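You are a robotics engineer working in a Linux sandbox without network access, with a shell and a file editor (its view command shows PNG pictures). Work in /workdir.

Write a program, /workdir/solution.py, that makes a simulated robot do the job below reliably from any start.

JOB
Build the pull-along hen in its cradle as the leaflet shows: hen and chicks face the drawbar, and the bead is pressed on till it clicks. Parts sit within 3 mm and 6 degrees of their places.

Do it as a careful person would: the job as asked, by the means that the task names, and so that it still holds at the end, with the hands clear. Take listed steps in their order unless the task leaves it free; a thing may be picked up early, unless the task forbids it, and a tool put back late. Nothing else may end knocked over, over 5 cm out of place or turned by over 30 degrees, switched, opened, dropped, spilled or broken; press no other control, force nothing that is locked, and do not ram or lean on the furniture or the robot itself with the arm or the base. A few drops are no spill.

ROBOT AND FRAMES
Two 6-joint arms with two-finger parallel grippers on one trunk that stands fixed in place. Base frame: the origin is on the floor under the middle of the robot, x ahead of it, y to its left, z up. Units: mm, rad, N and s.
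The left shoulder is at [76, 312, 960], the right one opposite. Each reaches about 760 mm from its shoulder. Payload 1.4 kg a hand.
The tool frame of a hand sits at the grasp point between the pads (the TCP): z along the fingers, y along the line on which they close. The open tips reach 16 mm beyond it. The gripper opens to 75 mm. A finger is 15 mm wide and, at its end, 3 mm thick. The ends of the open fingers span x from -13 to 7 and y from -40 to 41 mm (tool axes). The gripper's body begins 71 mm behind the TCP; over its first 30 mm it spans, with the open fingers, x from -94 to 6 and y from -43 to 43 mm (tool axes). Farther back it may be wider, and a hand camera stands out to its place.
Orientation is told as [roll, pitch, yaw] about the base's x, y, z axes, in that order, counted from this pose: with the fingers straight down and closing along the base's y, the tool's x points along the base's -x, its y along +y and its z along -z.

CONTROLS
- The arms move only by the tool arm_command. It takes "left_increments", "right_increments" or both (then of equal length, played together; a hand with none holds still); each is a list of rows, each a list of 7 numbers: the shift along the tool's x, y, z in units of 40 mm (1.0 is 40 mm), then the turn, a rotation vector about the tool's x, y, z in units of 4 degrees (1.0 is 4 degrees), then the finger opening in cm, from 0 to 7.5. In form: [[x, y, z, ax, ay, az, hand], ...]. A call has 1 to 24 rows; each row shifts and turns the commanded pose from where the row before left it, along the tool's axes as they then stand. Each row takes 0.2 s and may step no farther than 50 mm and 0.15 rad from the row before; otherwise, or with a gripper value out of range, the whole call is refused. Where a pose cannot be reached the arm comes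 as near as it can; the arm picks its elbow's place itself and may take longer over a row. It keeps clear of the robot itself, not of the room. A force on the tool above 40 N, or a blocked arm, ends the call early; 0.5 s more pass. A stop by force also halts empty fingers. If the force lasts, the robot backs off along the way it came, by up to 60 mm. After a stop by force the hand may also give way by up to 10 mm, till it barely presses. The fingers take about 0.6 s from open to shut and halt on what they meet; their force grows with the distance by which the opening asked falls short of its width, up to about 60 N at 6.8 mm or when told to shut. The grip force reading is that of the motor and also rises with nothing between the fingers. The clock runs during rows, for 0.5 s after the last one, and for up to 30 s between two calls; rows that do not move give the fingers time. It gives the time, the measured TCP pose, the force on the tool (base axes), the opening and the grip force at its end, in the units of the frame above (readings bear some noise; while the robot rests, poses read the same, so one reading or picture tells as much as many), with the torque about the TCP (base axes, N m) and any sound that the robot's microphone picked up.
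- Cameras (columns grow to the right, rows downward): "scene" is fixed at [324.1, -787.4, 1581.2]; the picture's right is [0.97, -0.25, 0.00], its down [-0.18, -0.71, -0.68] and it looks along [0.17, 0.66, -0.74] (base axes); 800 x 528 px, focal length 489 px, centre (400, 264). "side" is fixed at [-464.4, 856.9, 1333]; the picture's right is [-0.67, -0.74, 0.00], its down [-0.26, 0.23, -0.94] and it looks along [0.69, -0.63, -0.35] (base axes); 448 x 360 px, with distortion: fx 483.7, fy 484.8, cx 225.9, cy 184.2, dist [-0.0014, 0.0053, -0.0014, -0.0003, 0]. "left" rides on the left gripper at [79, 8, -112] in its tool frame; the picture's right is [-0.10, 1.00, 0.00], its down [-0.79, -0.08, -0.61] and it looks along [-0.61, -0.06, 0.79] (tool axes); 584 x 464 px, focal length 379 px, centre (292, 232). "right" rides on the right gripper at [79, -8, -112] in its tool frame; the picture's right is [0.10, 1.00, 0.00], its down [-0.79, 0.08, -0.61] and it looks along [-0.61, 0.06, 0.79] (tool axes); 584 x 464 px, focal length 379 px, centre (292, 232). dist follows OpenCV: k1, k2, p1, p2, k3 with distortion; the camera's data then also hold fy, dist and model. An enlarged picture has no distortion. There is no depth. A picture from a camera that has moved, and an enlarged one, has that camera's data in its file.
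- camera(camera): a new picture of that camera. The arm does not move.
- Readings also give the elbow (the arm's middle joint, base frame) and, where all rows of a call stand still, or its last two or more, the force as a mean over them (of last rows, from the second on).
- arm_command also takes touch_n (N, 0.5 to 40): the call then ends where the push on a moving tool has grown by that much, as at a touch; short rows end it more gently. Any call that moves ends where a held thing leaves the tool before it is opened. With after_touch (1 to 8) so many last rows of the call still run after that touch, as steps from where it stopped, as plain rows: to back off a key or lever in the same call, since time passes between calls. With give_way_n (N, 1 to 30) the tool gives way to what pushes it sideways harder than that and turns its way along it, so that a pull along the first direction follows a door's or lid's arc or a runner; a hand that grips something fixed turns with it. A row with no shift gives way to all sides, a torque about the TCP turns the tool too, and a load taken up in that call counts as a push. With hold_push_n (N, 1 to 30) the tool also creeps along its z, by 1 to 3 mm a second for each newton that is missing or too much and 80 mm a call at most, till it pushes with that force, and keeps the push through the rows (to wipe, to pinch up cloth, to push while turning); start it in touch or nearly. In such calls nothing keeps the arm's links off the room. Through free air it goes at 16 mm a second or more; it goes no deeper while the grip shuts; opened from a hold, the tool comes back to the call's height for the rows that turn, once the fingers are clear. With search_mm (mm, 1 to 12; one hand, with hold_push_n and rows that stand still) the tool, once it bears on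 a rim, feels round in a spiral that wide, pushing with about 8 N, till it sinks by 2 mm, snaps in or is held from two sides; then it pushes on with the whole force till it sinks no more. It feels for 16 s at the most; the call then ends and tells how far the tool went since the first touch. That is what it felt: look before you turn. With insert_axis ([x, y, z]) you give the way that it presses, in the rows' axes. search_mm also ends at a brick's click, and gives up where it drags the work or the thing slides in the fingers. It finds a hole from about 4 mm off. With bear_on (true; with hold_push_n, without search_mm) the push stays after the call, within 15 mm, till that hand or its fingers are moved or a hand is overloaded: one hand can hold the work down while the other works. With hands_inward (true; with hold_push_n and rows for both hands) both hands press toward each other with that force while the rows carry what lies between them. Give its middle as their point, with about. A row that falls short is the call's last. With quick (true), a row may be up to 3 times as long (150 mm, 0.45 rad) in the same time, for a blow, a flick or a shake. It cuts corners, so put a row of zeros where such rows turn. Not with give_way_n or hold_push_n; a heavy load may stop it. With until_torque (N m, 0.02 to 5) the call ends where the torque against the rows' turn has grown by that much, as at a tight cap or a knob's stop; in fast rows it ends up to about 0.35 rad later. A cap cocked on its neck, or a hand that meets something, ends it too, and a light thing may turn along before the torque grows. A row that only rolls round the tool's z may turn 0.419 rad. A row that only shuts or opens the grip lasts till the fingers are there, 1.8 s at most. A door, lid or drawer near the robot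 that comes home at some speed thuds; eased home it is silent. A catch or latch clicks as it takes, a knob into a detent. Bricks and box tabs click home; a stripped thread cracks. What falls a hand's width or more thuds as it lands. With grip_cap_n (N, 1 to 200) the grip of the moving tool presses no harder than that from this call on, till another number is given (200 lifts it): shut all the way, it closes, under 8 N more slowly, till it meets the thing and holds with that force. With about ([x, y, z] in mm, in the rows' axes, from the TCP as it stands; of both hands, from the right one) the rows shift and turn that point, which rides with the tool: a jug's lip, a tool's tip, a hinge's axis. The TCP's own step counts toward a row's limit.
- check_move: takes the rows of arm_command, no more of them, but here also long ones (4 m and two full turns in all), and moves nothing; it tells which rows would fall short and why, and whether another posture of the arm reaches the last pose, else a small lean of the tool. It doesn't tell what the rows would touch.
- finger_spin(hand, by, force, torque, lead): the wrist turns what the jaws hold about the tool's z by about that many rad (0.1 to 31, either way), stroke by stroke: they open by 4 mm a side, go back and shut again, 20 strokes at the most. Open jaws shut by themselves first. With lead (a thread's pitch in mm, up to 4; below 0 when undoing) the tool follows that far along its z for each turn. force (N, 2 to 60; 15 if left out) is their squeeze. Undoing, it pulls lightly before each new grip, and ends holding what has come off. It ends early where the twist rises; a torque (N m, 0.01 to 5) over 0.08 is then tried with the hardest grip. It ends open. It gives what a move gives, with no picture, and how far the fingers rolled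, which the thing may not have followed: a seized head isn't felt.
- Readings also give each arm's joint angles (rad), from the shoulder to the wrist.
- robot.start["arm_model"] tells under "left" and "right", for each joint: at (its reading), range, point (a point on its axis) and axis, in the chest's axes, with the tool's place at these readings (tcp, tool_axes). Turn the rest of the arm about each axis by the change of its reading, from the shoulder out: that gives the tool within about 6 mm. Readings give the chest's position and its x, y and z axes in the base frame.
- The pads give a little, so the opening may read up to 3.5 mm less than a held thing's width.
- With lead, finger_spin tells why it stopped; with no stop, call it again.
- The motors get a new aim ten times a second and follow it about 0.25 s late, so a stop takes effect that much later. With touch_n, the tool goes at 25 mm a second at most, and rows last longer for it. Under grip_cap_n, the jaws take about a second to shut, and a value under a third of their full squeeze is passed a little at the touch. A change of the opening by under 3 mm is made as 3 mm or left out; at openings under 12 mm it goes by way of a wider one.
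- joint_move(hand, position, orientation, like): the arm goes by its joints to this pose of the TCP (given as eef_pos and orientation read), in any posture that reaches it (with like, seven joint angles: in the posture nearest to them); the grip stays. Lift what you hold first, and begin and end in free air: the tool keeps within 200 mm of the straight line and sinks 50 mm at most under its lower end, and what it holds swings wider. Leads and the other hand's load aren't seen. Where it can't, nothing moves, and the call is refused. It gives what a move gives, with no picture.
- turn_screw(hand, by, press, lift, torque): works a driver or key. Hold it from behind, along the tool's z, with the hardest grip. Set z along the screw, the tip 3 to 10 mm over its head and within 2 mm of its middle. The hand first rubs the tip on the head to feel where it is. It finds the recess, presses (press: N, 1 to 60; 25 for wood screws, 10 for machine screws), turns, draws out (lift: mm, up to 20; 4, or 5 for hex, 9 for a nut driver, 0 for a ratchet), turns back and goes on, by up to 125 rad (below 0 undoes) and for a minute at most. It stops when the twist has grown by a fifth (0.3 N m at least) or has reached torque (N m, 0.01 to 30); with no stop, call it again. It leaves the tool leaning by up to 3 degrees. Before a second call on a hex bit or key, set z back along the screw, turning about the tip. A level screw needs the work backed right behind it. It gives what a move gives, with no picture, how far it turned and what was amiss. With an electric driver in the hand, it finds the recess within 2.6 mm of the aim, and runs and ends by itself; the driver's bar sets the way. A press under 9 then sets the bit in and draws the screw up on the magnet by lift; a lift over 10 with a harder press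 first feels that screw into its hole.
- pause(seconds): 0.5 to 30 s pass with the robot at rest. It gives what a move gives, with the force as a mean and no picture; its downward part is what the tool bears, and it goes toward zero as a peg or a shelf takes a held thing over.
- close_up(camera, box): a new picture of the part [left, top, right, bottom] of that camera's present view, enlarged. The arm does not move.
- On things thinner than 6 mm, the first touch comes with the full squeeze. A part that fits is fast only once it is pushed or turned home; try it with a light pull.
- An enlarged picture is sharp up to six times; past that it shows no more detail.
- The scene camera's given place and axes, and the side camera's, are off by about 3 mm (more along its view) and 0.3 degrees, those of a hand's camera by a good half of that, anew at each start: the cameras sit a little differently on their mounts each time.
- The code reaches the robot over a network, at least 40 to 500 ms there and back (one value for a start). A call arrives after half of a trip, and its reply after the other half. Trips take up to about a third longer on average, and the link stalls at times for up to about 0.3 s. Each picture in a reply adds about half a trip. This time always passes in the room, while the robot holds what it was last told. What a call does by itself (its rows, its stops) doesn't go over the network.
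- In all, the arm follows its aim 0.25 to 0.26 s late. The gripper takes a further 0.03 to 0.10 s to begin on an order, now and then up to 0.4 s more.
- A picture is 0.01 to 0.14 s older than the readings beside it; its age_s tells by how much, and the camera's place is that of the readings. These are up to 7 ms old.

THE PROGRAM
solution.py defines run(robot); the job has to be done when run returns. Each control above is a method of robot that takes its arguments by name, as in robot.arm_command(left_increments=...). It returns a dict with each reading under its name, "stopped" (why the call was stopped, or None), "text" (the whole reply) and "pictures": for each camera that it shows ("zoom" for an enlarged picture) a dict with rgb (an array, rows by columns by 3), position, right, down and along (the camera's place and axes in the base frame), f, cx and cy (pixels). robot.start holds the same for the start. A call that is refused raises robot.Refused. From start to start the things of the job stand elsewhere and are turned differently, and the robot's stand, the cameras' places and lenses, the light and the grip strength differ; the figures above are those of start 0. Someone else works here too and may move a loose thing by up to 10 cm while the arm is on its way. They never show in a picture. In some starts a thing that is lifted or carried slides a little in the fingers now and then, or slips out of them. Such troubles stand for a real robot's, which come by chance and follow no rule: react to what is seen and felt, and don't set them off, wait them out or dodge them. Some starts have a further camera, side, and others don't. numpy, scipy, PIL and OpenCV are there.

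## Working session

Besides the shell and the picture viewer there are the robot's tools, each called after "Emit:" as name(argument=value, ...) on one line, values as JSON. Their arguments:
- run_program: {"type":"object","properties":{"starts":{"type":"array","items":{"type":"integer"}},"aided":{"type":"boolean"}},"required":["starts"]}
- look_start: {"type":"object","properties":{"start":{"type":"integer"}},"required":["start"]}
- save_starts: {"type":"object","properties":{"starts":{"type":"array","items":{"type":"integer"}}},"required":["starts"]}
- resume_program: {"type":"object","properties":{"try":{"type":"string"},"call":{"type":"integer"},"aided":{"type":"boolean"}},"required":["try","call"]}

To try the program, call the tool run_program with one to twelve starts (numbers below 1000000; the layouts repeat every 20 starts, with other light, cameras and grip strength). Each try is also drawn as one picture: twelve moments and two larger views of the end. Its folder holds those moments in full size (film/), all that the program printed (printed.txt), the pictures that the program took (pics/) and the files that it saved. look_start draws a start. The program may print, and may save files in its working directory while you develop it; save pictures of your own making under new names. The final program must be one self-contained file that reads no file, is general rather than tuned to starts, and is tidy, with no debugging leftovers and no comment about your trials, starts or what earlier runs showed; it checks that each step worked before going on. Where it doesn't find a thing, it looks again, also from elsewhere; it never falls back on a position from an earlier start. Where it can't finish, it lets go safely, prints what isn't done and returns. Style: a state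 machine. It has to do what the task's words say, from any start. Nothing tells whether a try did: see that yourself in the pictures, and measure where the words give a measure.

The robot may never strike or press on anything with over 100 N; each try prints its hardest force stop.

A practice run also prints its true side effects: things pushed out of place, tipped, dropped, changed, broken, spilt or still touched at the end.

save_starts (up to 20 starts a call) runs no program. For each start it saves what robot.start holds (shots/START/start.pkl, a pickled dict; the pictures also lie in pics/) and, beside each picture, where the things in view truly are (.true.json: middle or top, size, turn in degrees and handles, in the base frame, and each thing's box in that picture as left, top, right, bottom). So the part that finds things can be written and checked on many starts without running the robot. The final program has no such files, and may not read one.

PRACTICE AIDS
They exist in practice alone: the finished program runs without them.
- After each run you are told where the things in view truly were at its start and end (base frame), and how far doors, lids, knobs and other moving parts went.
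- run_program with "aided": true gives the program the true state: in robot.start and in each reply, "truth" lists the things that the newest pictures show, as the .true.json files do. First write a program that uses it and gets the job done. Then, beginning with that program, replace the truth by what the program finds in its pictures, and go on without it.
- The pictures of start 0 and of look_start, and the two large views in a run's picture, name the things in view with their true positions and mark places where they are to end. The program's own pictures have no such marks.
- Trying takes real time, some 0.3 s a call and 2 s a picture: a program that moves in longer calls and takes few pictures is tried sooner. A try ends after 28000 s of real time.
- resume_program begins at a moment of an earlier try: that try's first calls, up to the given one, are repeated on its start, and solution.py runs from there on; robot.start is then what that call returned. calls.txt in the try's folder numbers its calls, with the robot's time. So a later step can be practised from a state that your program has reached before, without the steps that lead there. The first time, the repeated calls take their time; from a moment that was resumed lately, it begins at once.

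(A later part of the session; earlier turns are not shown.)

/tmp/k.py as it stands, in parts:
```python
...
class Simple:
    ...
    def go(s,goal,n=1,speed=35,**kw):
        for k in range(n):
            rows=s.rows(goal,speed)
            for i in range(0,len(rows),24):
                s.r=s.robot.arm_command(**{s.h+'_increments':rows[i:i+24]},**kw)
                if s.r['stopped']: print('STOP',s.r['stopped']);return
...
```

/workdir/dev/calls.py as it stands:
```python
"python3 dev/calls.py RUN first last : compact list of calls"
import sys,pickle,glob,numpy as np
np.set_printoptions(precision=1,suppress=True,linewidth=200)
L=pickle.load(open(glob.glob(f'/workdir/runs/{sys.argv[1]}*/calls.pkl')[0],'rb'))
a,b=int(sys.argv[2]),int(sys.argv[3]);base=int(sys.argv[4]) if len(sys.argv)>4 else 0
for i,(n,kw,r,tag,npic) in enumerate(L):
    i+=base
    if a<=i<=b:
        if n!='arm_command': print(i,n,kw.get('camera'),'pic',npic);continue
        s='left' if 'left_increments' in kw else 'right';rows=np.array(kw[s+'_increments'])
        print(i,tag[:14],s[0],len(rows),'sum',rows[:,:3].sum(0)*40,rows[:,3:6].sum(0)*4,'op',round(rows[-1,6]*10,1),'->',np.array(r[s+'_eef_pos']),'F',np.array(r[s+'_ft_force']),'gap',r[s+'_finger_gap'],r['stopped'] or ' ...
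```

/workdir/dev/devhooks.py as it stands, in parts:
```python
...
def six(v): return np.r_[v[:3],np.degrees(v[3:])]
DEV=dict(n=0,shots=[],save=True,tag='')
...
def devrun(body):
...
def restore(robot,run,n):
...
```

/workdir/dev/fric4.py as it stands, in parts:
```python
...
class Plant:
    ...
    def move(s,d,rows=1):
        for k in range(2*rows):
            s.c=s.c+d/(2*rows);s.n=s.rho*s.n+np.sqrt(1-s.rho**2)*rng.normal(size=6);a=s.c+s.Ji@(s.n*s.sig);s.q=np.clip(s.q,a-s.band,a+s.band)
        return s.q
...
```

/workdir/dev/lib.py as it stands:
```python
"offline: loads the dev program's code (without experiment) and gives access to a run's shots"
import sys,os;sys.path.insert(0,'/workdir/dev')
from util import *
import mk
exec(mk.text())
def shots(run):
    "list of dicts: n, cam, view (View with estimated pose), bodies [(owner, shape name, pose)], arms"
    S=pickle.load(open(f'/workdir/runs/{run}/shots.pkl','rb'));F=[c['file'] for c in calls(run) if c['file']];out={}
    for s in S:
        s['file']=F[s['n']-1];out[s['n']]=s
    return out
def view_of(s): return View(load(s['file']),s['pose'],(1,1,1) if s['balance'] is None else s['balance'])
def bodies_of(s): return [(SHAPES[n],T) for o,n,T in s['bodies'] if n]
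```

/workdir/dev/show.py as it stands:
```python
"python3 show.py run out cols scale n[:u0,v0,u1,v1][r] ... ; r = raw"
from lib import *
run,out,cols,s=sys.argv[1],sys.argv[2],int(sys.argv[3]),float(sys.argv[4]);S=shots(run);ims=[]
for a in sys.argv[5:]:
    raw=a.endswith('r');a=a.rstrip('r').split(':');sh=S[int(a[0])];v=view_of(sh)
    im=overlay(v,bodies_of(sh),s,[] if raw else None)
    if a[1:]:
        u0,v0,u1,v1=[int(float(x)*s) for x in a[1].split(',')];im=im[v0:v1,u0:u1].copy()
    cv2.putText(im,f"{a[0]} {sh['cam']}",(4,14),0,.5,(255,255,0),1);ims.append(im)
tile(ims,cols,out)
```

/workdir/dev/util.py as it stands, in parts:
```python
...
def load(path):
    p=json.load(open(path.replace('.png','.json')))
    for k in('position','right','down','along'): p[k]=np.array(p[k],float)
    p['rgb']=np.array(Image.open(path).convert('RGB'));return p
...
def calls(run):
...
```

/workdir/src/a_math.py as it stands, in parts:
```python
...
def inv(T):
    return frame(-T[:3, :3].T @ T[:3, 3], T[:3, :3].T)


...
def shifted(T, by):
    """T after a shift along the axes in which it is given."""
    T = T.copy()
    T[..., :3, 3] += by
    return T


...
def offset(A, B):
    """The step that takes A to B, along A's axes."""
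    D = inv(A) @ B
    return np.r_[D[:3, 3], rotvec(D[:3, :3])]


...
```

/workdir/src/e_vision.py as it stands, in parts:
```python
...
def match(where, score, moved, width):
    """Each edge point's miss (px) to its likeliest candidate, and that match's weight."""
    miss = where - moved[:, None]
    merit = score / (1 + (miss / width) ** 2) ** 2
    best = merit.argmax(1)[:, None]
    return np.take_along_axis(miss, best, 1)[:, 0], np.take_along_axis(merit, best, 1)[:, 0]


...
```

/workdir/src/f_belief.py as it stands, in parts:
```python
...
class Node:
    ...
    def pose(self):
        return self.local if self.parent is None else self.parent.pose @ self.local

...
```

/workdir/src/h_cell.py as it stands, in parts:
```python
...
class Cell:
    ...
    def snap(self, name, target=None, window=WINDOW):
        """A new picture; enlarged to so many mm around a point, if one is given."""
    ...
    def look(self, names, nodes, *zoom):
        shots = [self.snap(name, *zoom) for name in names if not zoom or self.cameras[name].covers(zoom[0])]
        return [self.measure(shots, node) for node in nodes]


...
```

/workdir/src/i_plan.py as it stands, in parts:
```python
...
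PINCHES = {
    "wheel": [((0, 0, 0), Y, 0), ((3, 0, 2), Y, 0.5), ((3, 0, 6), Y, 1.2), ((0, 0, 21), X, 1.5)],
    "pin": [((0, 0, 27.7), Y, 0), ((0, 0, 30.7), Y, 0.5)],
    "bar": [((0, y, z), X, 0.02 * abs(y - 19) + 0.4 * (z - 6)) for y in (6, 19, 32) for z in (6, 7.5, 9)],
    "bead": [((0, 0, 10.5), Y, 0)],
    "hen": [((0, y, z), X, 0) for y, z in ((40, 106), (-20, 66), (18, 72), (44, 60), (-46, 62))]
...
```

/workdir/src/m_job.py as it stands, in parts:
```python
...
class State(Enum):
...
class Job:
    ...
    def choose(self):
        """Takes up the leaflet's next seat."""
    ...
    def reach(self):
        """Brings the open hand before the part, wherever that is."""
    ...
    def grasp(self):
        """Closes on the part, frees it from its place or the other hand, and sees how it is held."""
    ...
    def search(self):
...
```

```bash
cd /workdir && python3 - <<'E'
import pickle,glob,numpy as np
for r in ['010_start7','018_start3','028_start3','036_start11','040_start24','043_start15']:
    try: C=pickle.load(open(f'runs/{r}/calls.pkl','rb'))
    except Exception as e: print(r,e);continue
    for i,c in enumerate(C):
        R=c[2]
        if R.get('stopped') and 'left the tool' in R['stopped']:
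            side='right' if 'right_increments' in c[1] else 'left'
            rows=np.array(c[1][side+'_increments']);P=[x[2] for x in C[:i] if side+'_eef_pos' in x[2]][-1]
            print(r,i,c[3:4],'t',R['t'],R['stopped'][:22],'from',P[side+'_eef_pos'],P[side+'_finger_gap'],'to',R[side+'_eef_pos'],'steps',np.linalg.norm(rows[:6,:3]*40,axis=1).round(),[l for l in R['text'].split('\n') if 'heard' in l])
E
ls -d runs/*start3 runs/*start7 runs/*start11 runs/*start19 runs/*start39 | tr '\n' ' '
```

```text
010_start7 133 ('',) t 155.1 stopped in row 4 (righ from [475.3, -485.5, 776.1] 57.0 to [467.9, -481.7, 796.6] steps [8. 8. 8. 8.] []
010_start7 138 ('',) t 157.8 stopped in row 1 (righ from [464.5, -485.7, 798.8] 10.8 to [483.6, -480.9, 791.9] steps [13.] []
018_start3 74 ('fetch left wing',) t 293.3 stopped in row 5 (righ from [521.6, 3.9, 917.4] 36.7 to [544.5, -57.8, 930.6] steps [39. 18. 18. 24. 35. 23.] []
028_start3 82 ('reach left wing',) t 949.2 stopped in row 1 (righ from [560.1, -68.6, 882.1] 42.2 to [556.5, -68.5, 883.2] steps [0.] []
036_start11 611 ('grasp hen',) t 917.6 stopped in row 6 (righ from [585.6, -487.4, 823.5] 32.0 to [584.4, -489.2, 844.4] steps [5. 5. 5. 5. 5. 0.] []
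036_start11 626 ('grasp hen',) t 935.8 stopped in row 5 (righ from [582.2, -486.7, 823.2] 32.0 to [581.6, -487.3, 846.0] steps [6. 6. 6. 6. 0.] []
040_start24 167 ('approach blue feather',) t 1337.8 stopped in row 9 (righ from [568.2, -492.5, 822.6] 22.9 to [635.1, -238.3, 955.7] steps [ 9. 29. 29. 40. 41. 42.] ['heard: thud, thud']
043_start15 621 ('approach hen',) t 1007.5 stopped in row 5 (righ from [688.2, -459.1, 838.8] 32.0 to [675.3, -499.0, 965.6] steps [11. 43. 29. 44. 30. 45.] []
runs/006_start11 runs/006_start7 runs/009_start7 runs/010_start7 runs/012_start3 runs/013_start3 runs/014_start3 runs/015_start3 runs/016_start3 runs/017_start3 runs/018_start3 runs/019_start3 runs/020_start3 runs/021_start3 runs/022_start3 runs/023_start3 runs/024_start3 runs/025_start3 runs/026_start3 runs/027_start3 runs/028_start3 runs/029_start3 runs/030_start3 runs/031_start3 runs/032_start3 runs/033_start3 runs/035_start7 runs/036_start11 runs/042_start39 ls: cannot access 'runs/*start19': No such file or directory
```

```bash
cd /workdir && grep CHECKP runs/043_start15/log.txt | tail -4; grep -n "def restore" -A22 dev/*.py | head -50; sed -n 1,129p src/k_travel.py
```

```text
CHECKPOINT 515 drawbar
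CHECKPOINT 565 bead
CHECKPOINT 568 bead
CHECKPOINT 606 hen
dev/devhooks.py:78:def restore(robot,run,n):
dev/devhooks.py-79-    class U(pickle.Unpickler):
dev/devhooks.py-80-        def persistent_load(self,p):
dev/devhooks.py-81-            if p=='robot': return robot
dev/devhooks.py-82-            k,v=p.split(':',1)
dev/devhooks.py-83-            if k=='view':
dev/devhooks.py-84-                f,c,w,h=eval(v);return View(dict(rgb=np.zeros((h,w,3)),f=f,cx=c[0]+.5,cy=c[1]+.5),np.eye(4))
dev/devhooks.py-85-            return SHAPES[v] if k=='shape' else globals()[v]
dev/devhooks.py-86-    job=U(open(f'/workdir/runs/{run}/ck/{n}.pkl','rb')).load();DEV['base']=n
dev/devhooks.py-87-    for a in job.cell.arms.values():
dev/devhooks.py-88-        if 'left_eef_pos' in robot.start: a.note(robot.start)
dev/devhooks.py-89-    hen=next(t for t in job.cell.things if t.kind=='hen')
dev/devhooks.py-90-    for old,new in zip(job.seats,leaflet(job.cell.chassis,hen)):
dev/devhooks.py-91-        if not old.part: old.local,old.depth,old.shorts=new.local,new.depth,new.shorts;old.__dict__.pop('perch',None) if not ('perch' in old.__dict__ and old.perch.part) else 0
dev/devhooks.py-92-    return job


# ---------------------------------------------------------------- travelling

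TRAVEL_ROOM, AMPLE_ROOM, ELBOW_ROOM = 14.0, 30.0, 45.0
JOINT_LEVERS = np.array([480.0, 480.0, 350.0, 230.0, 180.0, 100.0])


class Space:
    """The room that an arm, with its load, has among the things and beside the other arm."""

    def __init__(self, cell, arm):
        self.arm, other = arm, arm.other
        load = cell.riding_on(arm)[1:]
        self.load = np.concatenate([place(t.local, t.shape.sparse) for t in load] + [np.zeros((0, 3))])
        self.obstacles = cell.obstacles(load, hand_bodies(other.pose, other.gap))
        self.other_hand, self.other_limbs = hand_balls(other.pose, other.gap), limb_balls(other, other.q)

    def room(self, postures):
        """The tool's pose and the least clearance in each posture. The arms' bulky parts need more."""
        tools = np.array([self.arm.pose_at(q) for q in postures])
        hand, limbs = hand_balls(tools, np.full(len(tools), self.arm.gap)), np.array([limb_balls(self.arm, q) for q in postures])
        laden = np.concatenate([hand, [np.c_[place(T, self.load), np.ones(len(self.load))] for T in tools]], 1)
        balls = np.concatenate([laden, limbs], 1)
        bulky = np.min([between_balls(balls, self.other_limbs), between_balls(limbs, self.other_hand),
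                        between_balls(hand[:, PALM], self.other_hand[PALM])], 0)
        return tools, np.min([self.obstacles.clearance(balls, AMPLE_ROOM), between_balls(laden, self.other_hand[PALM]),
                              bulky - BULK_ROOM + TRAVEL_ROOM, room_at_trunk(laden)], 0)


def detours(arm, q):
    """Postures that lead away from things."""
    tool = arm.pose_at(q)
    inward = unit((arm.chain.foot - tool[:3, 3]) * [1, 1, 0])
    poses = [shifted(tool @ frame(-back * Z), up * Z + near * inward)
             for back, up, near in ((0, 40, 0), (0, 80, 0), (0, 140, 0), (45, 0, 0), (90, 0, 0), (40, 50, 0),
                                    (50, 110, 0), (0, 50, 40), (0, 100, 80), (0, 15, 70), (0, 25, 10), (20, 0, 20))]
    postures, room = arm.reach(np.array(poses))
    return [*postures[room > 2], *(q - [0, lift, 0, 0, 0, 0] for lift in (0.15, 0.35))]


def find_way(space, start, goal, thrift=1.0):
    """Postures that lead from one to the other with room to spare, and the room at each."""
    ends, end_room = space.room([start, goal])

    def spare(postures):
        tools, room = space.room(postures)
        near_ends = end_room + 0.12 / thrift * strides(tools[:, None], ends) - 0.6 * thrift
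        return room, room >= np.minimum(TRAVEL_ROOM / thrift, near_ends.min(1))

    random = np.random.default_rng(int(thrift))
    scattered = (start + (goal - start) * random.random((40, 1)) + random.normal(0, 0.25, (40, 6))
                 - [0, 0.3, 0, 0, 0, 0]).clip(JOINT_RANGE[:, 0] + 0.1, JOINT_RANGE[:, 1] - 0.1)
    vias = np.array([*detours(space.arm, start), *detours(space.arm, goal), *scattered])
    nodes = np.vstack([start, goal, vias[spare(vias)[1] & (vias[:, 2] > ELBOW_ZERO + 2 * LEAST_BEND)]])
    cost, legs = cdist(nodes * JOINT_LEVERS, nodes * JOINT_LEVERS) + 30, {}
    while True:
        total, before = dijkstra(cost, indices=0, return_predecessors=True)
        if np.isinf(total[1]):
            return find_way(space, start, goal, thrift + 1) if thrift < 3 else None
        route = [1]
        while route[0]:
            route.insert(0, before[route[0]])
        steps = list(zip(route, route[1:]))
        for a, b in (step for step in steps if step not in legs):
            postures = np.linspace(nodes[a], nodes[b], int(cost[a, b] / 16) + 2)[1:]
            room, enough = spare(postures)
            if not enough.all():
                cost[a, b] = cost[b, a] = np.inf
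                break
            legs[a, b] = postures, room
        else:
            return [np.concatenate(part) for part in zip(*(legs[step] for step in steps))]


def follow(arm, postures, room, short):
    """Drives along a way, the slower the less room there is, and stops short of its end."""
    tools = np.array([arm.read] + [arm.chain.tool(q) for q in postures])
    rows = np.cumsum(strides(tools[1:], tools[:-1]) / np.clip(1.5 * room, 10, 45)).astype(int)
    far = np.nonzero(strides(tools[1:], tools[-1]) >= short)[0]
    if len(far):
        kept = np.append(np.nonzero(np.diff(rows[:far[-1] + 1]))[0], far[-1])
        arm.drive(tools[kept + 1], pace=48)
        arm.idle_force = max(arm.idle_force, arm.force)


def park(cell, arm):
    way = find_way(Space(cell, arm), arm.q, PARKED)
    if way is None:
        raise Setback(f"the {arm.side} arm has no way back")
    follow(arm, *way, 0)


def travel(cell, arm, goal, short=0.0):
    """Takes an arm to a tool pose. An idle arm that is in the way is parked first."""
    posture, room = arm.solve(goal)
    if room < -1:
        raise Setback(f"the {arm.side} arm cannot reach")
    other = arm.other
    idle = len(cell.riding_on(other)) == 1 and other.escape is None and np.abs(other.q - PARKED).max() > 0.1
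    crowded = idle and between_balls(arm_balls(arm, goal, arm.gap), arm_balls(other, other.pose, other.gap)) < ELBOW_ROOM
    way = None if crowded else find_way(Space(cell, arm), arm.q, posture)
    if way is None and idle:
        park(cell, other)
        way = find_way(Space(cell, arm), arm.q, posture)
    if way is None:
        raise Impasse(f"the {arm.side} arm has no clear way")
    follow(arm, *way, short)


def set_opening(cell, arm, opening):
    """Opens or shuts an empty hand, after drawing it back from whatever the fingers would meet."""
    if abs(arm.opening - opening) < 1:
        return
    other = arm.other
    obstacles, gaps = cell.obstacles(extra=hand_bodies(other.pose, other.gap)), np.linspace(arm.gap, opening, 12)
    for q in (arm.q, *detours(arm, arm.q)):
        if obstacles.clearance(hand_balls(np.array([arm.pose_at(q)] * len(gaps)), gaps)).min() > 4:
            if q is not arm.q:
                travel(cell, arm, arm.pose_at(q))
            break
    arm.spread_to(opening)


# ---------------------------------------------------------------- choosing viewpoints

def looking(eye, target):
    return frame(eye, tool_axes(target - eye, -Z + 1e-3 * X))
```

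```bash
cd /workdir && dev/res 043_start15 606 "DEV['until']='right wing'"
```

```text
(no output)
```

Emit:
resume_program(try="043_start15", call=606, aided=true)

```text
start 15: the program ran to its end; ended at 1009 s after 15 calls; force stops 0; side effects: none; picture: runs/044_start15/film.png
truly, at the start (base frame, mm): red wheel middle [574.0, 273.0, 773.0], turned -102.0 degrees; walnut linchpin middle [505.0, 313.0, 763.0], turned -102.0 degrees; red wheel middle [554.0, 181.0, 773.0], turned -102.0 degrees; walnut linchpin middle [495.0, 266.0, 763.0], turned -102.0 degrees; red wheel middle [642.0, 259.0, 773.0], turned -102.0 degrees; walnut linchpin middle [485.0, 219.0, 763.0], turned -102.0 degrees; red wheel middle [623.0, 167.0, 773.0], turned -102.0 degrees; walnut linchpin middle [475.0, 172.0, 763.0], turned -102.0 degrees; walnut drawbar middle [405.0, 300.0, 745.0], turned -88.0 degrees; wooden hen middle [717.0, -459.0, 816.0], turned -95.0 degrees; walnut wing middle [568.0, -442.0, 764.0], turned -95.0 degrees; walnut wing middle [561.0, -518.0, 764.0], turned -95.0 degrees; red comb middle [574.0, -376.0, 768.0], turned -95.0 degrees; teal tail feather middle [649.0, -377.0, 786.0], turned -95.0 degrees; orange tail feather middle [642.0, -450.0, 784.0], turned -95.0 degrees; blue tail feather middle [635.0, -524.0, 776.0], turned -95.0 degrees
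truly, at the end (base frame, mm): red wheel middle [510.0, 9.0, 785.0], turned -91.0 degrees; red wheel middle [508.0, -207.0, 785.0], turned -91.0 degrees; walnut linchpin middle [490.0, 8.0, 790.0], turned -102.0 degrees; red wheel middle [592.0, 8.0, 785.0], turned -91.0 degrees; walnut linchpin middle [487.0, -207.0, 790.0], turned -156.0 degrees; red wheel middle [590.0, -208.0, 785.0], turned -91.0 degrees; walnut linchpin middle [611.0, -208.0, 791.0], turned -157.0 degrees; walnut drawbar middle [552.0, 74.0, 802.0], turned -91.0 degrees; wooden hen middle [776.0, -491.0, 765.0], turned -86.0 degrees; walnut wing middle [568.0, -442.0, 764.0], turned -95.0 degrees; walnut wing middle [561.0, -518.0, 764.0], turned -95.0 degrees; red comb middle [574.0, -376.0, 768.0], turned -95.0 degrees; teal tail feather middle [649.0, -377.0, 786.0], turned -95.0 degrees; orange tail feather middle [642.0, -450.0, 784.0], turned -95.0 degrees; blue tail feather middle [635.0, -524.0, 776.0], turned -95.0 degrees; wooden chick middle [504.0, -373.0, 778.0], turned -95.0 degrees
```

```bash
cd /workdir && python3 dev/calls.py 044_start15 8 16 | cut -c1-200; dev/res 043_start15 606 "DEV['until']='right wing';PINCHES['hen']=[p for p in PINCHES['hen'] if p[0][2]!=46.5]"
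```

```text
8 grasp hen r 3 sum [ 0.1 -2.8  8.6] [-0.1 -0.3  0. ] op 43.0 -> [ 688.1 -460.   822.9] F [-7.8  2.7  0.5] gap 43.0 
9 grasp hen r 2 sum [1.2 2.1 2.8] [-0.2  0.3 -0. ] op 43.0 -> [ 690.3 -459.3  820.8] F [-6.8  2.   0.9] gap 43.0 
10 grasp hen r 1 sum [0. 0. 0.] [0. 0. 0.] op 0.0 -> [ 690.6 -458.8  820.7] F [ 4.8 -1.4  3. ] gap 32.0 
11 grasp hen r 2 sum [0. 0. 0.] [0. 0. 0.] op 0.0 -> [ 690.5 -458.8  820.6] F [ 5.7 -2.3  3.1] gap 32.0 
12 grasp hen r 6 sum [-20.8  -1.7 -16.2] [ 0.3 -0.8 -0.1] op 0.0 -> [ 687.7 -459.2  838.4] F [ 7.9 -2.1 -3. ] gap 32.0 
13 camera right pic 3
14 approach hen l 18 sum [ 352.7  338.9 -199.5] [ -5.5  24.7 -24. ] op 29.9 -> [256.4 466.5 994.3] F [3.4 1.9 0.9] gap 30.2 
15 approach hen r 24 sum [  23.   360.9 -237.4] [-2.2  0.7 -0.7] op 0.0 -> [ 674.3 -498.4  964. ] F [ 1.1 -0.1  0.5] gap 0.0 stopped in row 5 (right hand): the held thing left the tool; the commanded 
```

Emit:
resume_program(try="043_start15", call=606, aided=true)

```text
start 15: the program ran to its end; ended at 991 s after 13 calls; force stops 0; side effects: toy hen is still touched; picture: runs/045_start15/film.png
truly, at the start (base frame, mm): red wheel middle [574.0, 273.0, 773.0], turned -102.0 degrees; walnut linchpin middle [505.0, 313.0, 763.0], turned -102.0 degrees; red wheel middle [554.0, 181.0, 773.0], turned -102.0 degrees; walnut linchpin middle [495.0, 266.0, 763.0], turned -102.0 degrees; red wheel middle [642.0, 259.0, 773.0], turned -102.0 degrees; walnut linchpin middle [485.0, 219.0, 763.0], turned -102.0 degrees; red wheel middle [623.0, 167.0, 773.0], turned -102.0 degrees; walnut linchpin middle [475.0, 172.0, 763.0], turned -102.0 degrees; walnut drawbar middle [405.0, 300.0, 745.0], turned -88.0 degrees; wooden hen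 middle [717.0, -459.0, 816.0], turned -95.0 degrees; walnut wing middle [568.0, -442.0, 764.0], turned -95.0 degrees; walnut wing middle [561.0, -518.0, 764.0], turned -95.0 degrees; red comb middle [574.0, -376.0, 768.0], turned -95.0 degrees; teal tail feather middle [649.0, -377.0, 786.0], turned -95.0 degrees; orange tail feather middle [642.0, -450.0, 784.0], turned -95.0 degrees; blue tail feather middle [635.0, -524.0, 776.0], turned -95.0 degrees
truly, at the end (base frame, mm): red wheel middle [510.0, 9.0, 785.0], turned -91.0 degrees; walnut linchpin middle [613.0, 8.0, 790.0], turned -102.0 degrees; red wheel middle [508.0, -207.0, 785.0], turned -91.0 degrees; walnut linchpin middle [490.0, 8.0, 790.0], turned -102.0 degrees; red wheel middle [592.0, 8.0, 785.0], turned -91.0 degrees; walnut linchpin middle [487.0, -207.0, 790.0], turned -156.0 degrees; red wheel middle [590.0, -208.0, 785.0], turned -91.0 degrees; walnut linchpin middle [611.0, -208.0, 791.0], turned -157.0 degrees; walnut drawbar middle [552.0, 74.0, 802.0], turned -91.0 degrees; wooden hen middle [714.0, -464.0, 824.0], turned -97.0 degrees; walnut wing middle [568.0, -442.0, 764.0], turned -95.0 degrees; walnut wing middle [561.0, -518.0, 764.0], turned -95.0 degrees; red comb middle [574.0, -376.0, 768.0], turned -95.0 degrees; teal tail feather middle [649.0, -377.0, 786.0], turned -95.0 degrees; orange tail feather middle [642.0, -450.0, 784.0], turned -95.0 degrees; blue tail feather middle [635.0, -524.0, 776.0], turned -95.0 degrees
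```

```bash
cd /workdir && dev/v 045_start15 0 9999 . | cut -c1-170; python3 dev/calls.py 045_start15 8 16 | cut -c1-200; cd dev;  python3 show.py 045_start15 /tmp/a.png 2 1 2 3
```

```text
= choose 606 p0
 -> hen right cost 7.1 grip w 53.4 dir [0.8 0 -0.5]
= reach 606 p0
 #1 right tray2 exp 171 cnt 152 sup 0.87 sure 0.87 det 0.78 d [1.2 -0.3 1.7 -0.1 0 0.1] sd [0.4 0.2 0.1] 
 #1 right hen exp 174 cnt 156 sup 0.89 sure 0.89 det 0.81 d [-0.1 0 0 0 0 0.5] sd [0.5 0.2 0.1] 
= grasp 610 p1
 # settle right 1 calls miss [0.6 -0.6 0.7]
 #2 right tray2 exp 221 cnt 186 sup 0.90 sure 0.90 det 0.79 d [0 0 -0.2 0 0 0] sd [0.3 0.1 0.1] 
 #2 right hen exp 206 cnt 184 sup 0.90 sure 0.90 det 0.77 d [0.1 0 0 -0.1 0 -0.2] sd [0.4 0.1 0.1] 
 # settle right 1 calls miss [-0.4 0 0]
 #3 right hen exp 234 cnt 60 sup 0.25 sure 0.25 det 0.31 d [5.0 3.1 -2.9 1.8 -2.2 0.7] sd [1.1 0.3 0.1] 
 #3 right hen exp 234 cnt 55 sup 0.25 sure 0.25 det 0.35 d [9.7 3.7 -2.8 2.2 -5.0 0.4] sd [1.2 0.3 0.1] 
GRASP: the hen is not where it was
= recover 619 p3
Not done: hen, right wing, left wing, blue feather, orange feather, teal feather, comb, first chick, second chick, third chick

8 grasp hen r 3 sum [ 0.3 -2.2  8.5] [ 0.  -0.  -0.1] op 63.4 -> [ 708.8 -419.6  880.8] F [-7.3  1.2  0.8] gap 63.0 
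9 grasp hen r 2 sum [-1.2  1.3  3.2] [ 0.  -0.3 -0. ] op 63.4 -> [ 710.6 -419.2  879.3] F [-7.3  1.   0.9] gap 63.0 
10 grasp hen r 1 sum [0. 0. 0.] [0. 0. 0.] op 0.0 -> [ 712.9 -421.3  881.1] F [-7.4  1.9  1.9] gap 51.8 
11 grasp hen r 2 sum [0. 0. 0.] [0. 0. 0.] op 0.0 -> [ 712.9 -421.3  881.3] F [-5.3  0.4  1.2] gap 51.8 
12 grasp hen r 6 sum [-24.3  -3.5 -14.6] [ 0.7 -0.8 -0.6] op 0.0 -> [ 707.7 -426.4  895.1] F [ 4.8 -2.1 -4.5] gap 50.8 
13 camera right pic 3
```

View /tmp/a.png

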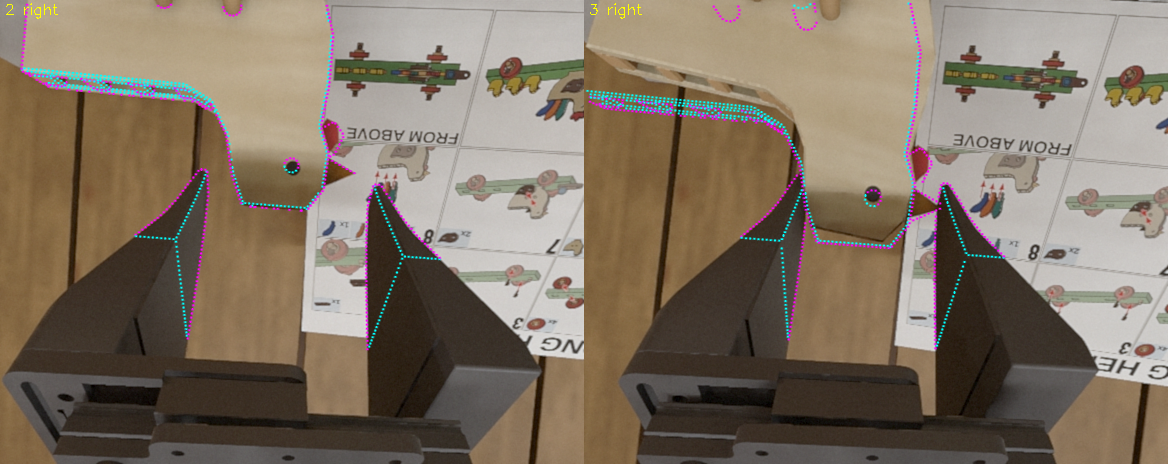

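```bash
cd /workdir && cat > dev/_x.py <<'E'
DEV['stop']=1
def body(robot):
    job=restore(robot,'043_start15',606);job.setbacks.clear()
    job.choose();job.reach();job.grasp();a=job.move.arm
    for k in range(8):
        a.go(shifted(a.pose,[-3,0,15]),pace=5)
        print(k,a.pose[:3,3],a.gap,job.cell.look(['right'],[job.part]),six(offset(job.move.grip,inv(job.part.local))))
    DEV['until']='right wing'
    job.run(State.ROUTE)
run=devrun(body)
E
dev/b _x
```

```text
(no output)
```

Emit:
resume_program(try="043_start15", call=606, aided=true)

```text
start 15: the program ran to its end; ended at 995 s after 14 calls; force stops 0; side effects: none; picture: runs/046_start15/film.png
truly, at the start (base frame, mm): red wheel middle [574.0, 273.0, 773.0], turned -102.0 degrees; walnut linchpin middle [505.0, 313.0, 763.0], turned -102.0 degrees; red wheel middle [554.0, 181.0, 773.0], turned -102.0 degrees; walnut linchpin middle [495.0, 266.0, 763.0], turned -102.0 degrees; red wheel middle [642.0, 259.0, 773.0], turned -102.0 degrees; walnut linchpin middle [485.0, 219.0, 763.0], turned -102.0 degrees; red wheel middle [623.0, 167.0, 773.0], turned -102.0 degrees; walnut linchpin middle [475.0, 172.0, 763.0], turned -102.0 degrees; walnut drawbar middle [405.0, 300.0, 745.0], turned -88.0 degrees; wooden hen middle [717.0, -459.0, 816.0], turned -95.0 degrees; walnut wing middle [568.0, -442.0, 764.0], turned -95.0 degrees; walnut wing middle [561.0, -518.0, 764.0], turned -95.0 degrees; red comb middle [574.0, -376.0, 768.0], turned -95.0 degrees; teal tail feather middle [649.0, -377.0, 786.0], turned -95.0 degrees; orange tail feather middle [642.0, -450.0, 784.0], turned -95.0 degrees; blue tail feather middle [635.0, -524.0, 776.0], turned -95.0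 degrees
truly, at the end (base frame, mm): red wheel middle [510.0, 9.0, 785.0], turned -91.0 degrees; walnut linchpin middle [613.0, 8.0, 790.0], turned -102.0 degrees; red wheel middle [508.0, -207.0, 785.0], turned -91.0 degrees; walnut linchpin middle [490.0, 8.0, 790.0], turned -102.0 degrees; red wheel middle [592.0, 8.0, 785.0], turned -91.0 degrees; walnut linchpin middle [487.0, -207.0, 790.0], turned -156.0 degrees; red wheel middle [590.0, -208.0, 785.0], turned -91.0 degrees; walnut linchpin middle [611.0, -208.0, 791.0], turned -157.0 degrees; walnut drawbar middle [552.0, 74.0, 802.0], turned -91.0 degrees; wooden hen middle [763.0, -477.0, 767.0], turned -92.0 degrees; walnut wing middle [568.0, -442.0, 764.0], turned -95.0 degrees; walnut wing middle [561.0, -518.0, 764.0], turned -95.0 degrees; red comb middle [574.0, -376.0, 768.0], turned -95.0 degrees; teal tail feather middle [649.0, -377.0, 786.0], turned -95.0 degrees; orange tail feather middle [642.0, -450.0, 784.0], turned -95.0 degrees; blue tail feather middle [635.0, -524.0, 776.0], turned -95.0 degrees
)], **how)
    ~~~~~~~~~~^^^^^^^^^^^^^^^^^^^^^^^^^^^^^^^^^^^^^^^^^^^^^^^^^^^^^^^^^^^^^^^^^^^^^
  File "solution.py", line 1017, in drive
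    self._send(steps[first:first + 24])
    ~~~~~~~~~~^^^^^^^^^^^^^^^^^^^^^^^^^
  File "solution.py", line 3047, in send
    _send(self,rows,**kw)
    ~~~~~^^^^^^^^^^^^^^^^
  File "solution.py", line 992, in _send
    raise Setback(f"the {self.side} arm was stopped: {reply['stopped'] or 'too near the robot'}")
<run_path>.Setback: the right arm was stopped: stopped in row 4 (right hand): the held thing left the tool; the commanded pose is now the measured one
```

```bash
cd /workdir && dev/v 046_start15 0 9999 | cut -c1-170 | head -50
```

```text
= choose 606 p0
 -> hen right cost 3.6 grip w 33.0 dir [0.7 0 -0.6]
= reach 606 p0
= grasp 610 p1
 in hand [-0.5 0 0.1 0 1.5 -0.2] gap 32.0 width 33.0
Traceback (most recent call last):
 File "solution.py", line 3061, in run
 try: body(robot)
 ~~~~^^^^^^^
 File "solution.py", line 3162, in body
 a.go(shifted(a.pose,[-3,0,15]),pace=5)
 ~~~~^^^^^^^^^^^^^^^^^^^^^^^^^^^^^^^^^^
 File "solution.py", line 1026, in go
 self.drive([self.reading_for(T, play) for T, play in zip(poses, plays)], **how)
 ~~~~~~~~~~^^^^^^^^^^^^^^^^^^^^^^^^^^^^^^^^^^^^^^^^^^^^^^^^^^^^^^^^^^^^^^^^^^^^^
 File "solution.py", line 1017, in drive
 self._send(steps[first:first + 24])
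 ~~~~~~~~~~^^^^^^^^^^^^^^^^^^^^^^^^^
 File "solution.py", line 3047, in send
 _send(self,rows,**kw)
 ~~~~~^^^^^^^^^^^^^^^^
 File "solution.py", line 992, in _send
 raise Setback(f"the {self.side} arm was stopped: {reply['stopped'] or 'too near the robot'}")
<run_path>.Setback: the right arm was stopped: stopped in row 4 (right hand): the held thing left the tool; the commanded pose is now the measured one
```

```bash
cd /workdir && cat > dev/slides.py <<'E'
import glob,re,sys,numpy as np
for r in sorted(sum([glob.glob(f'runs/{a}*') for a in sys.argv[1:]],[])):
    out=[];st='';n=0;first=False
    for l in open(r+'/log.txt'):
        m=re.match(r'== (\w+) \[(.*)\] call (\d+)',l)
        if m: st=m;first=True
        m=re.search(r'in hand \[([^]]*)\]',l) or (first and st[1]=='approach' and re.search(r'hold \[([^]]*)\]',l))
        if m:
            first=False;d=np.array(m[1].split(),float);n+=1
            if np.linalg.norm(d[:3])>(3 if 'in hand' in l else 1.5) or np.linalg.norm(d[3:])>(7 if 'in hand' in l else 4): out.append(f"{st[1][0]}:{st[2].split()[-1]}@{st[3]}"+str(d.round().astype(int)).replace('  ',' '))
    print(r[5:],n,' '.join(out))
E
python3 dev/slides.py 034 035 036 042 043
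```

```text
034_start0 35 a:linchpin@315[-2 0 0 0 1 0] g:bead@525[1 0 3 0 4 0] g:bead@564[ 3 0 5 -1 -9 1] g:bead@602[-1 0 4 2 3 -2]
034_start1 50 g:wheel@69[3 0 2 0 1 0] a:linchpin@363[-2 0 0 0 1 0] a:linchpin@495[-2 0 1 0 0 0] g:feather@959[ 2 0 4 0 -4 1]
034_start2 56 a:linchpin@506[-1 1 0 1 1 0] a:feather@1038[ 0 0 -2 2 -1 2] a:chick@1184[-1 1 1 0 1 0] a:chick@1220[0 1 2 0 0 0] g:wheel@1295[ 5  0 -11  0 -13  1]
034_start8 36 a:wheel@190[-2 0 0 1 0 0] g:wheel@229[5 0 1 0 1 0] a:linchpin@386[-6 0 1 0 7 0] a:linchpin@462[-13  0  2 -1 23 -1] a:linchpin@466[0 0 2 0 0 0] a:linchpin@546[-2 0 0 0 1 0]
035_start4 29 g:wheel@21[-4 0 -2 0 0 0] a:wheel@181[ 7 0 -2 0 -1 0] a:wheel@185[-7 1 2 -1 1 0] a:wheel@189[ 6 0 -2 0 -1 0] a:wheel@193[-6 1 2 0 1 0] a:wheel@197[ 7 0 -3 0 -1 0] a:wheel@201[-7 1 3 0 1 0] a:wheel@205[ 6 -1 -1 0 -1 0] a:wheel@209[-5 1 1 0 1 0] a:wheel@247[-4 1 1 1 0 0] a:wheel@260[-3 0 0 0 1 0] a:wheel@364[ 0 0 -2 0 -1 0]
035_start5 1 
035_start6 36 a:wing@648[ 0 -1 1 -4 2 2]
035_start7 56 a:wheel@117[-1 -4 -2 -1 1 -1] a:linchpin@368[-2 0 1 0 0 0] g:feather@769[ 1 1 1 -6 3 4] a:chick@1230[ 0 1 -3 1 0 0]
036_start10 5 
036_start11 50 a:wheel@110[-1 -4 -2 -2 1 -2] g:hen@632[-3 2 -2 4 3 -4] a:chick@1029[0 1 1 0 0 0]
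036_start24 40 a:wheel@250[ 0 -1 -2 0 -1 1] a:linchpin@420[-2 0 0 0 1 0] a:linchpin@483[-3 0 2 0 -1 -1] g:wing@704[ 0 0 2 -9 0 0] g:wing@744[-2 0 -2 -8 -3 0] g:wing@818[ 0 0 3 -9 1 1] g:wing@892[ 1 1 1 -8 0 1] a:wing@941[-1 -1 0 0 0 3]
036_start25 0 
036_start26 48 g:linchpin@224[3 0 2 0 0 0] a:linchpin@297[-2 0 0 0 1 0] g:wing@619[-2 1 2 -7 0 0] g:wing@705[ 1 1 1 -7 0 1] a:wing@718[-2 -1 1 0 0 0] a:wing@804[-1 -1 1 0 1 3] a:wing@978[ 0 -5 0 -3 0 0] a:wing@1018[-3 -1 0 0 1 1] g:wing@1145[ 1 1 0 -7 -1 1] a:wing@1157[-2 -1 1 0 1 0] g:wing@1217[ 1 1 1 -8 0 1] g:wing@1253[ -2  1  6 -10  0  0]
036_start9 53 g:wheel@21[3 0 2 0 1 0] a:linchpin@290[-2 0 0 0 1 0] a:feather@922[ 0 -2 -1 -1 0 0] a:comb@1116[-9 1 2 0 -2 0]
042_start10 34 a:wheel@30[-2 0 0 0 -1 0] a:linchpin@408[-2 0 1 0 0 0]
042_start12 48 a:linchpin@354[-2 0 0 0 2 0] a:bead@578[-1 -4 0 -1 2 0] g:feather@908[-4 0 0 1 -1 0] a:comb@971[-1 0 -1 1 0 0]
042_start24 54 a:linchpin@434[-2 0 0 0 0 0] a:linchpin@510[-2 0 1 0 0 0] a:wing@736[-1 -2 -1 -1 0 0] a:chick@1196[ 0 1 -2 2 0 0]
042_start26 52 a:linchpin@461[-2 0 1 0 0 0] g:feather@800[ -5 219 63 127 126  1] a:comb@985[-6 0 1 0 1 -1] a:chick@1022[0 0 1 0 0 0] a:chick@1091[0 1 1 0 0 0]
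042_start29 51 a:wheel@239[ 0 0 -3 0 0 0] a:comb@989[-2 0 0 1 0 0]
042_start39 50 g:hen@639[ 4 0 1 -1 1 0]
043_start13 50 a:feather@933[0 2 0 0 0 0] a:chick@1002[0 1 1 1 0 0] a:chick@1071[0 1 1 0 0 0]
043_start14 52 a:wheel@123[-1 -3 -2 0 1 -1] a:linchpin@442[-1 0 1 0 0 0] a:wing@629[ 1 -2 0 0 0 0] a:chick@1030[ 0 1 -2 2 0 0]
043_start15 23 
043_start16 10 
043_start17 49 a:chick@958[0 1 2 1 0 0]
043_start18 49 g:wheel@149[-4 0 0 0 -1 0] a:linchpin@306[-2 0 0 0 2 0] g:feather@757[-5 0 0 -3 2 3] g:feather@794[-2 0 -3 -3 12 1] a:comb@959[-3 0 1 1 0 -1]
```

```bash
cd /workdir && cat > dev/_x.py <<'E'
DEV['stop']=1
def body(robot):
    job=restore(robot,'043_start15',606);job.setbacks.clear()
    PINCHES['hen']=[p for p in PINCHES['hen'] if p[0][2]!=46.5]
    job.choose();job.reach();a=job.move.arm
    try: job.grasp()
    except Setback as e: print(e)
    for k in range(10):
        try: a.go(shifted(a.pose,[-1,0,6+k]),pace=5)
        except Setback as e: print(e);break
        r=robot.camera(camera='right')
        print(k,a.pose[:3,3],a.gap,r['right_grip_force'] if 'right_grip_force' in r else '',[(t['centre']) for t in r['truth'] if 'hen' in t['name']])
run=devrun(body)
E
python3 -c "
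import pickle;C=pickle.load(open('/workdir/runs/043_start15/calls.pkl','rb'));print(C[619][2]['truth'][:1] if isinstance(C[619][2]['truth'],list) else C[619][2]['truth'].keys())"; dev/b _x
```

```text
[{'name': 'red wheel', 'centre': [510.0, 9.0, 785.0], 'size': [54.0, 24.0, 54.0], 'yaw': -91.0, 'tilt': 1, 'foot_top_z': [758.0, 813.0]}]
```

Emit:
resume_program(try="043_start15", call=606, aided=true)

```text
start 15: the program ran to its end; ended at 1009 s after 33 calls; force stops 0; side effects: toy hen is still touched; picture: runs/047_start15/film.png
truly, at the start (base frame, mm): red wheel middle [574.0, 273.0, 773.0], turned -102.0 degrees; walnut linchpin middle [505.0, 313.0, 763.0], turned -102.0 degrees; red wheel middle [554.0, 181.0, 773.0], turned -102.0 degrees; walnut linchpin middle [495.0, 266.0, 763.0], turned -102.0 degrees; red wheel middle [642.0, 259.0, 773.0], turned -102.0 degrees; walnut linchpin middle [485.0, 219.0, 763.0], turned -102.0 degrees; red wheel middle [623.0, 167.0, 773.0], turned -102.0 degrees; walnut linchpin middle [475.0, 172.0, 763.0], turned -102.0 degrees; walnut drawbar middle [405.0, 300.0, 745.0], turned -88.0 degrees; wooden hen middle [717.0, -459.0, 816.0], turned -95.0 degrees; walnut wing middle [568.0, -442.0, 764.0], turned -95.0 degrees; walnut wing middle [561.0, -518.0, 764.0], turned -95.0 degrees; red comb middle [574.0, -376.0, 768.0], turned -95.0 degrees; teal tail feather middle [649.0, -377.0, 786.0], turned -95.0 degrees; orange tail feather middle [642.0, -450.0, 784.0], turned -95.0 degrees; blue tail feather middle [635.0, -524.0, 776.0], turned -95.0 degrees
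truly, at the end (base frame, mm): red wheel middle [510.0, 9.0, 785.0], turned -91.0 degrees; walnut linchpin middle [613.0, 8.0, 790.0], turned -102.0 degrees; red wheel middle [508.0, -207.0, 785.0], turned -91.0 degrees; walnut linchpin middle [490.0, 8.0, 790.0], turned -102.0 degrees; red wheel middle [592.0, 8.0, 785.0], turned -91.0 degrees; walnut linchpin middle [487.0, -207.0, 790.0], turned -156.0 degrees; red wheel middle [590.0, -208.0, 785.0], turned -91.0 degrees; walnut linchpin middle [611.0, -208.0, 791.0], turned -157.0 degrees; walnut drawbar middle [552.0, 74.0, 802.0], turned -91.0 degrees; wooden hen middle [699.0, -454.0, 926.0], turned -96.0 degrees; walnut wing middle [568.0, -442.0, 764.0], turned -95.0 degrees; walnut wing middle [561.0, -518.0, 764.0], turned -95.0 degrees; red comb middle [574.0, -376.0, 768.0], turned -95.0 degrees; teal tail feather middle [649.0, -377.0, 786.0], turned -95.0 degrees; orange tail feather middle [642.0, -450.0, 784.0], turned -95.0 degrees; blue tail feather middle [635.0, -524.0, 776.0], turned -95.0 degrees
```

```bash
cd /workdir && dev/v 047_start15 0 9999 | cut -c1-170 | head -20
```

```text
= choose 606 p0
 -> hen right cost 7.1 grip w 53.4 dir [0.8 0 -0.5]
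= reach 606 p0
= grasp 610 p1
the hen is not where it was
0 [707.2 -425.9 900.1] 50.6 [[714.0, -459.0, 835.0]]
1 [705.5 -425.4 905.9] 50.6 [[712.0, -459.0, 839.0]]
2 [703.4 -424.4 911.2] 50.6 [[709.0, -457.0, 844.0]]
3 [701.9 -424.0 919.0] 50.6 [[708.0, -457.0, 851.0]]
4 [700.6 -423.8 927.5] 50.6 [[707.0, -456.0, 861.0]]
5 [699.8 -423.7 939.0] 50.6 [[706.0, -456.0, 872.0]]
6 [698.2 -423.1 950.9] 50.6 [[704.0, -455.0, 883.0]]
7 [696.4 -422.9 964.1] 50.6 [[702.0, -455.0, 897.0]]
8 [695.4 -422.7 977.7] 50.6 [[701.0, -455.0, 912.0]]
9 [694.0 -422.6 991.7] 50.6 [[699.0, -454.0, 926.0]]
```

```bash
cd /workdir && cat > dev/_x.py <<'E'
DEV['stop']=1
def body(robot):
    job=restore(robot,'043_start15',606);job.setbacks.clear()
    job.choose();job.reach();a=job.move.arm
    try: job.grasp()
    except Setback as e: print(e)
    for k in range(12):
        r=robot.camera(camera='right')
        print(k,a.pose[:3,3],a.gap,[(t['centre'],t['tilt'],t['foot_top_z']) for t in r['truth'] if 'hen' in t['name']])
        if k<4: job.cell.snap('scene',a.pose[:3,3],60)
        try: a.go(shifted(a.pose,[0,0,2+k//3]),pace=5)
        except Setback as e: print(e);break
        print('     ',robot.log[-1][2]['right_ft_force'],robot.log[-1][2]['right_moment'])
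run=devrun(body)
E
dev/b _x
```

```text
(no output)
```

Emit:
resume_program(try="043_start15", call=606, aided=true)

```text
start 15: the program ran to its end; ended at 1014 s after 42 calls; force stops 0; side effects: toy hen is still touched; picture: runs/048_start15/film.png
truly, at the start (base frame, mm): red wheel middle [574.0, 273.0, 773.0], turned -102.0 degrees; walnut linchpin middle [505.0, 313.0, 763.0], turned -102.0 degrees; red wheel middle [554.0, 181.0, 773.0], turned -102.0 degrees; walnut linchpin middle [495.0, 266.0, 763.0], turned -102.0 degrees; red wheel middle [642.0, 259.0, 773.0], turned -102.0 degrees; walnut linchpin middle [485.0, 219.0, 763.0], turned -102.0 degrees; red wheel middle [623.0, 167.0, 773.0], turned -102.0 degrees; walnut linchpin middle [475.0, 172.0, 763.0], turned -102.0 degrees; walnut drawbar middle [405.0, 300.0, 745.0], turned -88.0 degrees; wooden hen middle [717.0, -459.0, 816.0], turned -95.0 degrees; walnut wing middle [568.0, -442.0, 764.0], turned -95.0 degrees; walnut wing middle [561.0, -518.0, 764.0], turned -95.0 degrees; red comb middle [574.0, -376.0, 768.0], turned -95.0 degrees; teal tail feather middle [649.0, -377.0, 786.0], turned -95.0 degrees; orange tail feather middle [642.0, -450.0, 784.0], turned -95.0 degrees; blue tail feather middle [635.0, -524.0, 776.0], turned -95.0 degrees
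truly, at the end (base frame, mm): red wheel middle [510.0, 9.0, 785.0], turned -91.0 degrees; walnut linchpin middle [613.0, 8.0, 790.0], turned -102.0 degrees; red wheel middle [508.0, -207.0, 785.0], turned -91.0 degrees; walnut linchpin middle [490.0, 8.0, 790.0], turned -102.0 degrees; red wheel middle [592.0, 8.0, 785.0], turned -91.0 degrees; walnut linchpin middle [487.0, -207.0, 790.0], turned -156.0 degrees; red wheel middle [590.0, -208.0, 785.0], turned -91.0 degrees; walnut linchpin middle [611.0, -208.0, 791.0], turned -157.0 degrees; walnut drawbar middle [552.0, 74.0, 802.0], turned -91.0 degrees; wooden hen middle [707.0, -456.0, 866.0], turned -95.0 degrees; walnut wing middle [568.0, -442.0, 764.0], turned -95.0 degrees; walnut wing middle [561.0, -518.0, 764.0], turned -95.0 degrees; red comb middle [574.0, -376.0, 768.0], turned -95.0 degrees; teal tail feather middle [649.0, -377.0, 786.0], turned -95.0 degrees; orange tail feather middle [642.0, -450.0, 784.0], turned -95.0 degrees; blue tail feather middle [635.0, -524.0, 776.0], turned -95.0 degrees
```

```bash
cd /workdir && dev/v 048_start15 0 9999 | cut -c1-170 | head -30
```

```text
= choose 606 p0
 -> hen right cost 3.6 grip w 33.0 dir [0.7 0 -0.6]
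= reach 606 p0
= grasp 610 p1
 in hand [-0.6 0 0 -0.2 1.0 -0.2] gap 32.0 width 33.0
0 [688.3 -460.3 834.0] 32.0 [([715.0, -458.0, 832.0], 0, [763.0, 901.0])]
 [-5.5, 1.0, -2.0] [-0.0, -0.0, 0]
1 [687.3 -459.8 833.7] 32.0 [([713.0, -458.0, 832.0], 1, [763.0, 902.0])]
 [7.1, -2.8, -2.4] [0.0, 0.0, 0]
2 [685.8 -459.4 834.2] 32.0 [([712.0, -457.0, 832.0], 1, [763.0, 902.0])]
 [6.4, -2.2, -1.6] [0.0, 0.1, 0]
3 [684.7 -459.3 836.6] 32.0 [([711.0, -457.0, 834.0], 1, [764.0, 903.0])]
 [7.6, -1.8, -2.2] [0.0, 0.0, 0]
4 [684.1 -459.1 837.8] 32.0 [([710.0, -457.0, 835.0], 1, [766.0, 905.0])]
 [-3.7, 0.2, -2.2] [-0.0, -0.0, 0]
5 [683.8 -459.0 840.1] 32.0 [([711.0, -457.0, 838.0], 1, [768.0, 908.0])]
 [10.0, -2.5, -2.1] [0.0, 0.0, 0]
6 [683.9 -459.1 843.5] 32.0 [([710.0, -457.0, 840.0], 1, [770.0, 910.0])]
 [0.4, 0.0, -3.5] [-0.0, -0.0, 0]
7 [682.6 -458.6 845.7] 32.0 [([709.0, -456.0, 843.0], 2, [772.0, 913.0])]
 [9.4, -3.0, -1.9] [0.0, 0.0, 0]
8 [682.5 -458.3 850.0] 32.0 [([709.0, -456.0, 847.0], 2, [777.0, 917.0])]
 [10.3, -3.0, -2.7] [0.0, 0.0, 0]
9 [682.5 -458.3 854.3] 32.0 [([708.0, -456.0, 851.0], 2, [780.0, 921.0])]
 [-0.3, -0.2, -4.1] [0.0, -0.0, 0]
10 [681.8 -458.1 857.9] 32.0 [([708.0, -456.0, 855.0], 2, [784.0, 925.0])]
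 [6.2, -2.5, -2.8] [-0.0, -0.0, 0]
11 [681.9 -458.6 864.2] 32.0 [([708.0, -456.0, 861.0], 2, [791.0, 932.0])]
 [-1.7, 0.3, -3.1] [-0.0, -0.0, 0]
```

```bash
cd /workdir && python3 - <<'E'
s=open('dev/_x.py').read()
s=s.replace("run=devrun","    DEV['until']='right wing'\n    job.run(State.ROUTE)\nrun=devrun")
open('dev/_x.py','w').write(s)
E
dev/b _x
```

```text
(no output)
```

Emit:
resume_program(try="043_start15", call=606, aided=true)

```text
start 15: the program ran to its end; ended at 1065 s after 80 calls; force stops 0; side effects: none; picture: runs/049_start15/film.png
truly, at the start (base frame, mm): red wheel middle [574.0, 273.0, 773.0], turned -102.0 degrees; walnut linchpin middle [505.0, 313.0, 763.0], turned -102.0 degrees; red wheel middle [554.0, 181.0, 773.0], turned -102.0 degrees; walnut linchpin middle [495.0, 266.0, 763.0], turned -102.0 degrees; red wheel middle [642.0, 259.0, 773.0], turned -102.0 degrees; walnut linchpin middle [485.0, 219.0, 763.0], turned -102.0 degrees; red wheel middle [623.0, 167.0, 773.0], turned -102.0 degrees; walnut linchpin middle [475.0, 172.0, 763.0], turned -102.0 degrees; walnut drawbar middle [405.0, 300.0, 745.0], turned -88.0 degrees; wooden hen middle [717.0, -459.0, 816.0], turned -95.0 degrees; walnut wing middle [568.0, -442.0, 764.0], turned -95.0 degrees; walnut wing middle [561.0, -518.0, 764.0], turned -95.0 degrees; red comb middle [574.0, -376.0, 768.0], turned -95.0 degrees; teal tail feather middle [649.0, -377.0, 786.0], turned -95.0 degrees; orange tail feather middle [642.0, -450.0, 784.0], turned -95.0 degrees; blue tail feather middle [635.0, -524.0, 776.0], turned -95.0 degrees
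truly, at the end (base frame, mm): red wheel middle [509.0, 8.0, 785.0], turned -90.0 degrees; walnut linchpin middle [611.0, 8.0, 790.0], turned -102.0 degrees; red wheel middle [508.0, -208.0, 785.0], turned -90.0 degrees; walnut linchpin middle [488.0, 8.0, 790.0], turned -101.0 degrees; red wheel middle [591.0, 8.0, 785.0], turned -90.0 degrees; walnut linchpin middle [487.0, -208.0, 790.0], turned -155.0 degrees; red wheel middle [590.0, -208.0, 785.0], turned -90.0 degrees; walnut linchpin middle [611.0, -208.0, 791.0], turned -156.0 degrees; walnut drawbar middle [550.0, 74.0, 802.0], turned -90.0 degrees; wooden hen middle [550.0, -27.0, 850.0], turned -90.0 degrees; walnut wing middle [568.0, -442.0, 764.0], turned -95.0 degrees; walnut wing middle [561.0, -518.0, 764.0], turned -95.0 degrees; red comb middle [574.0, -376.0, 768.0], turned -95.0 degrees; teal tail feather middle [649.0, -377.0, 786.0], turned -95.0 degrees; orange tail feather middle [642.0, -450.0, 784.0], turned -95.0 degrees; blue tail feather middle [635.0, -524.0, 776.0], turned -95.0 degrees
```

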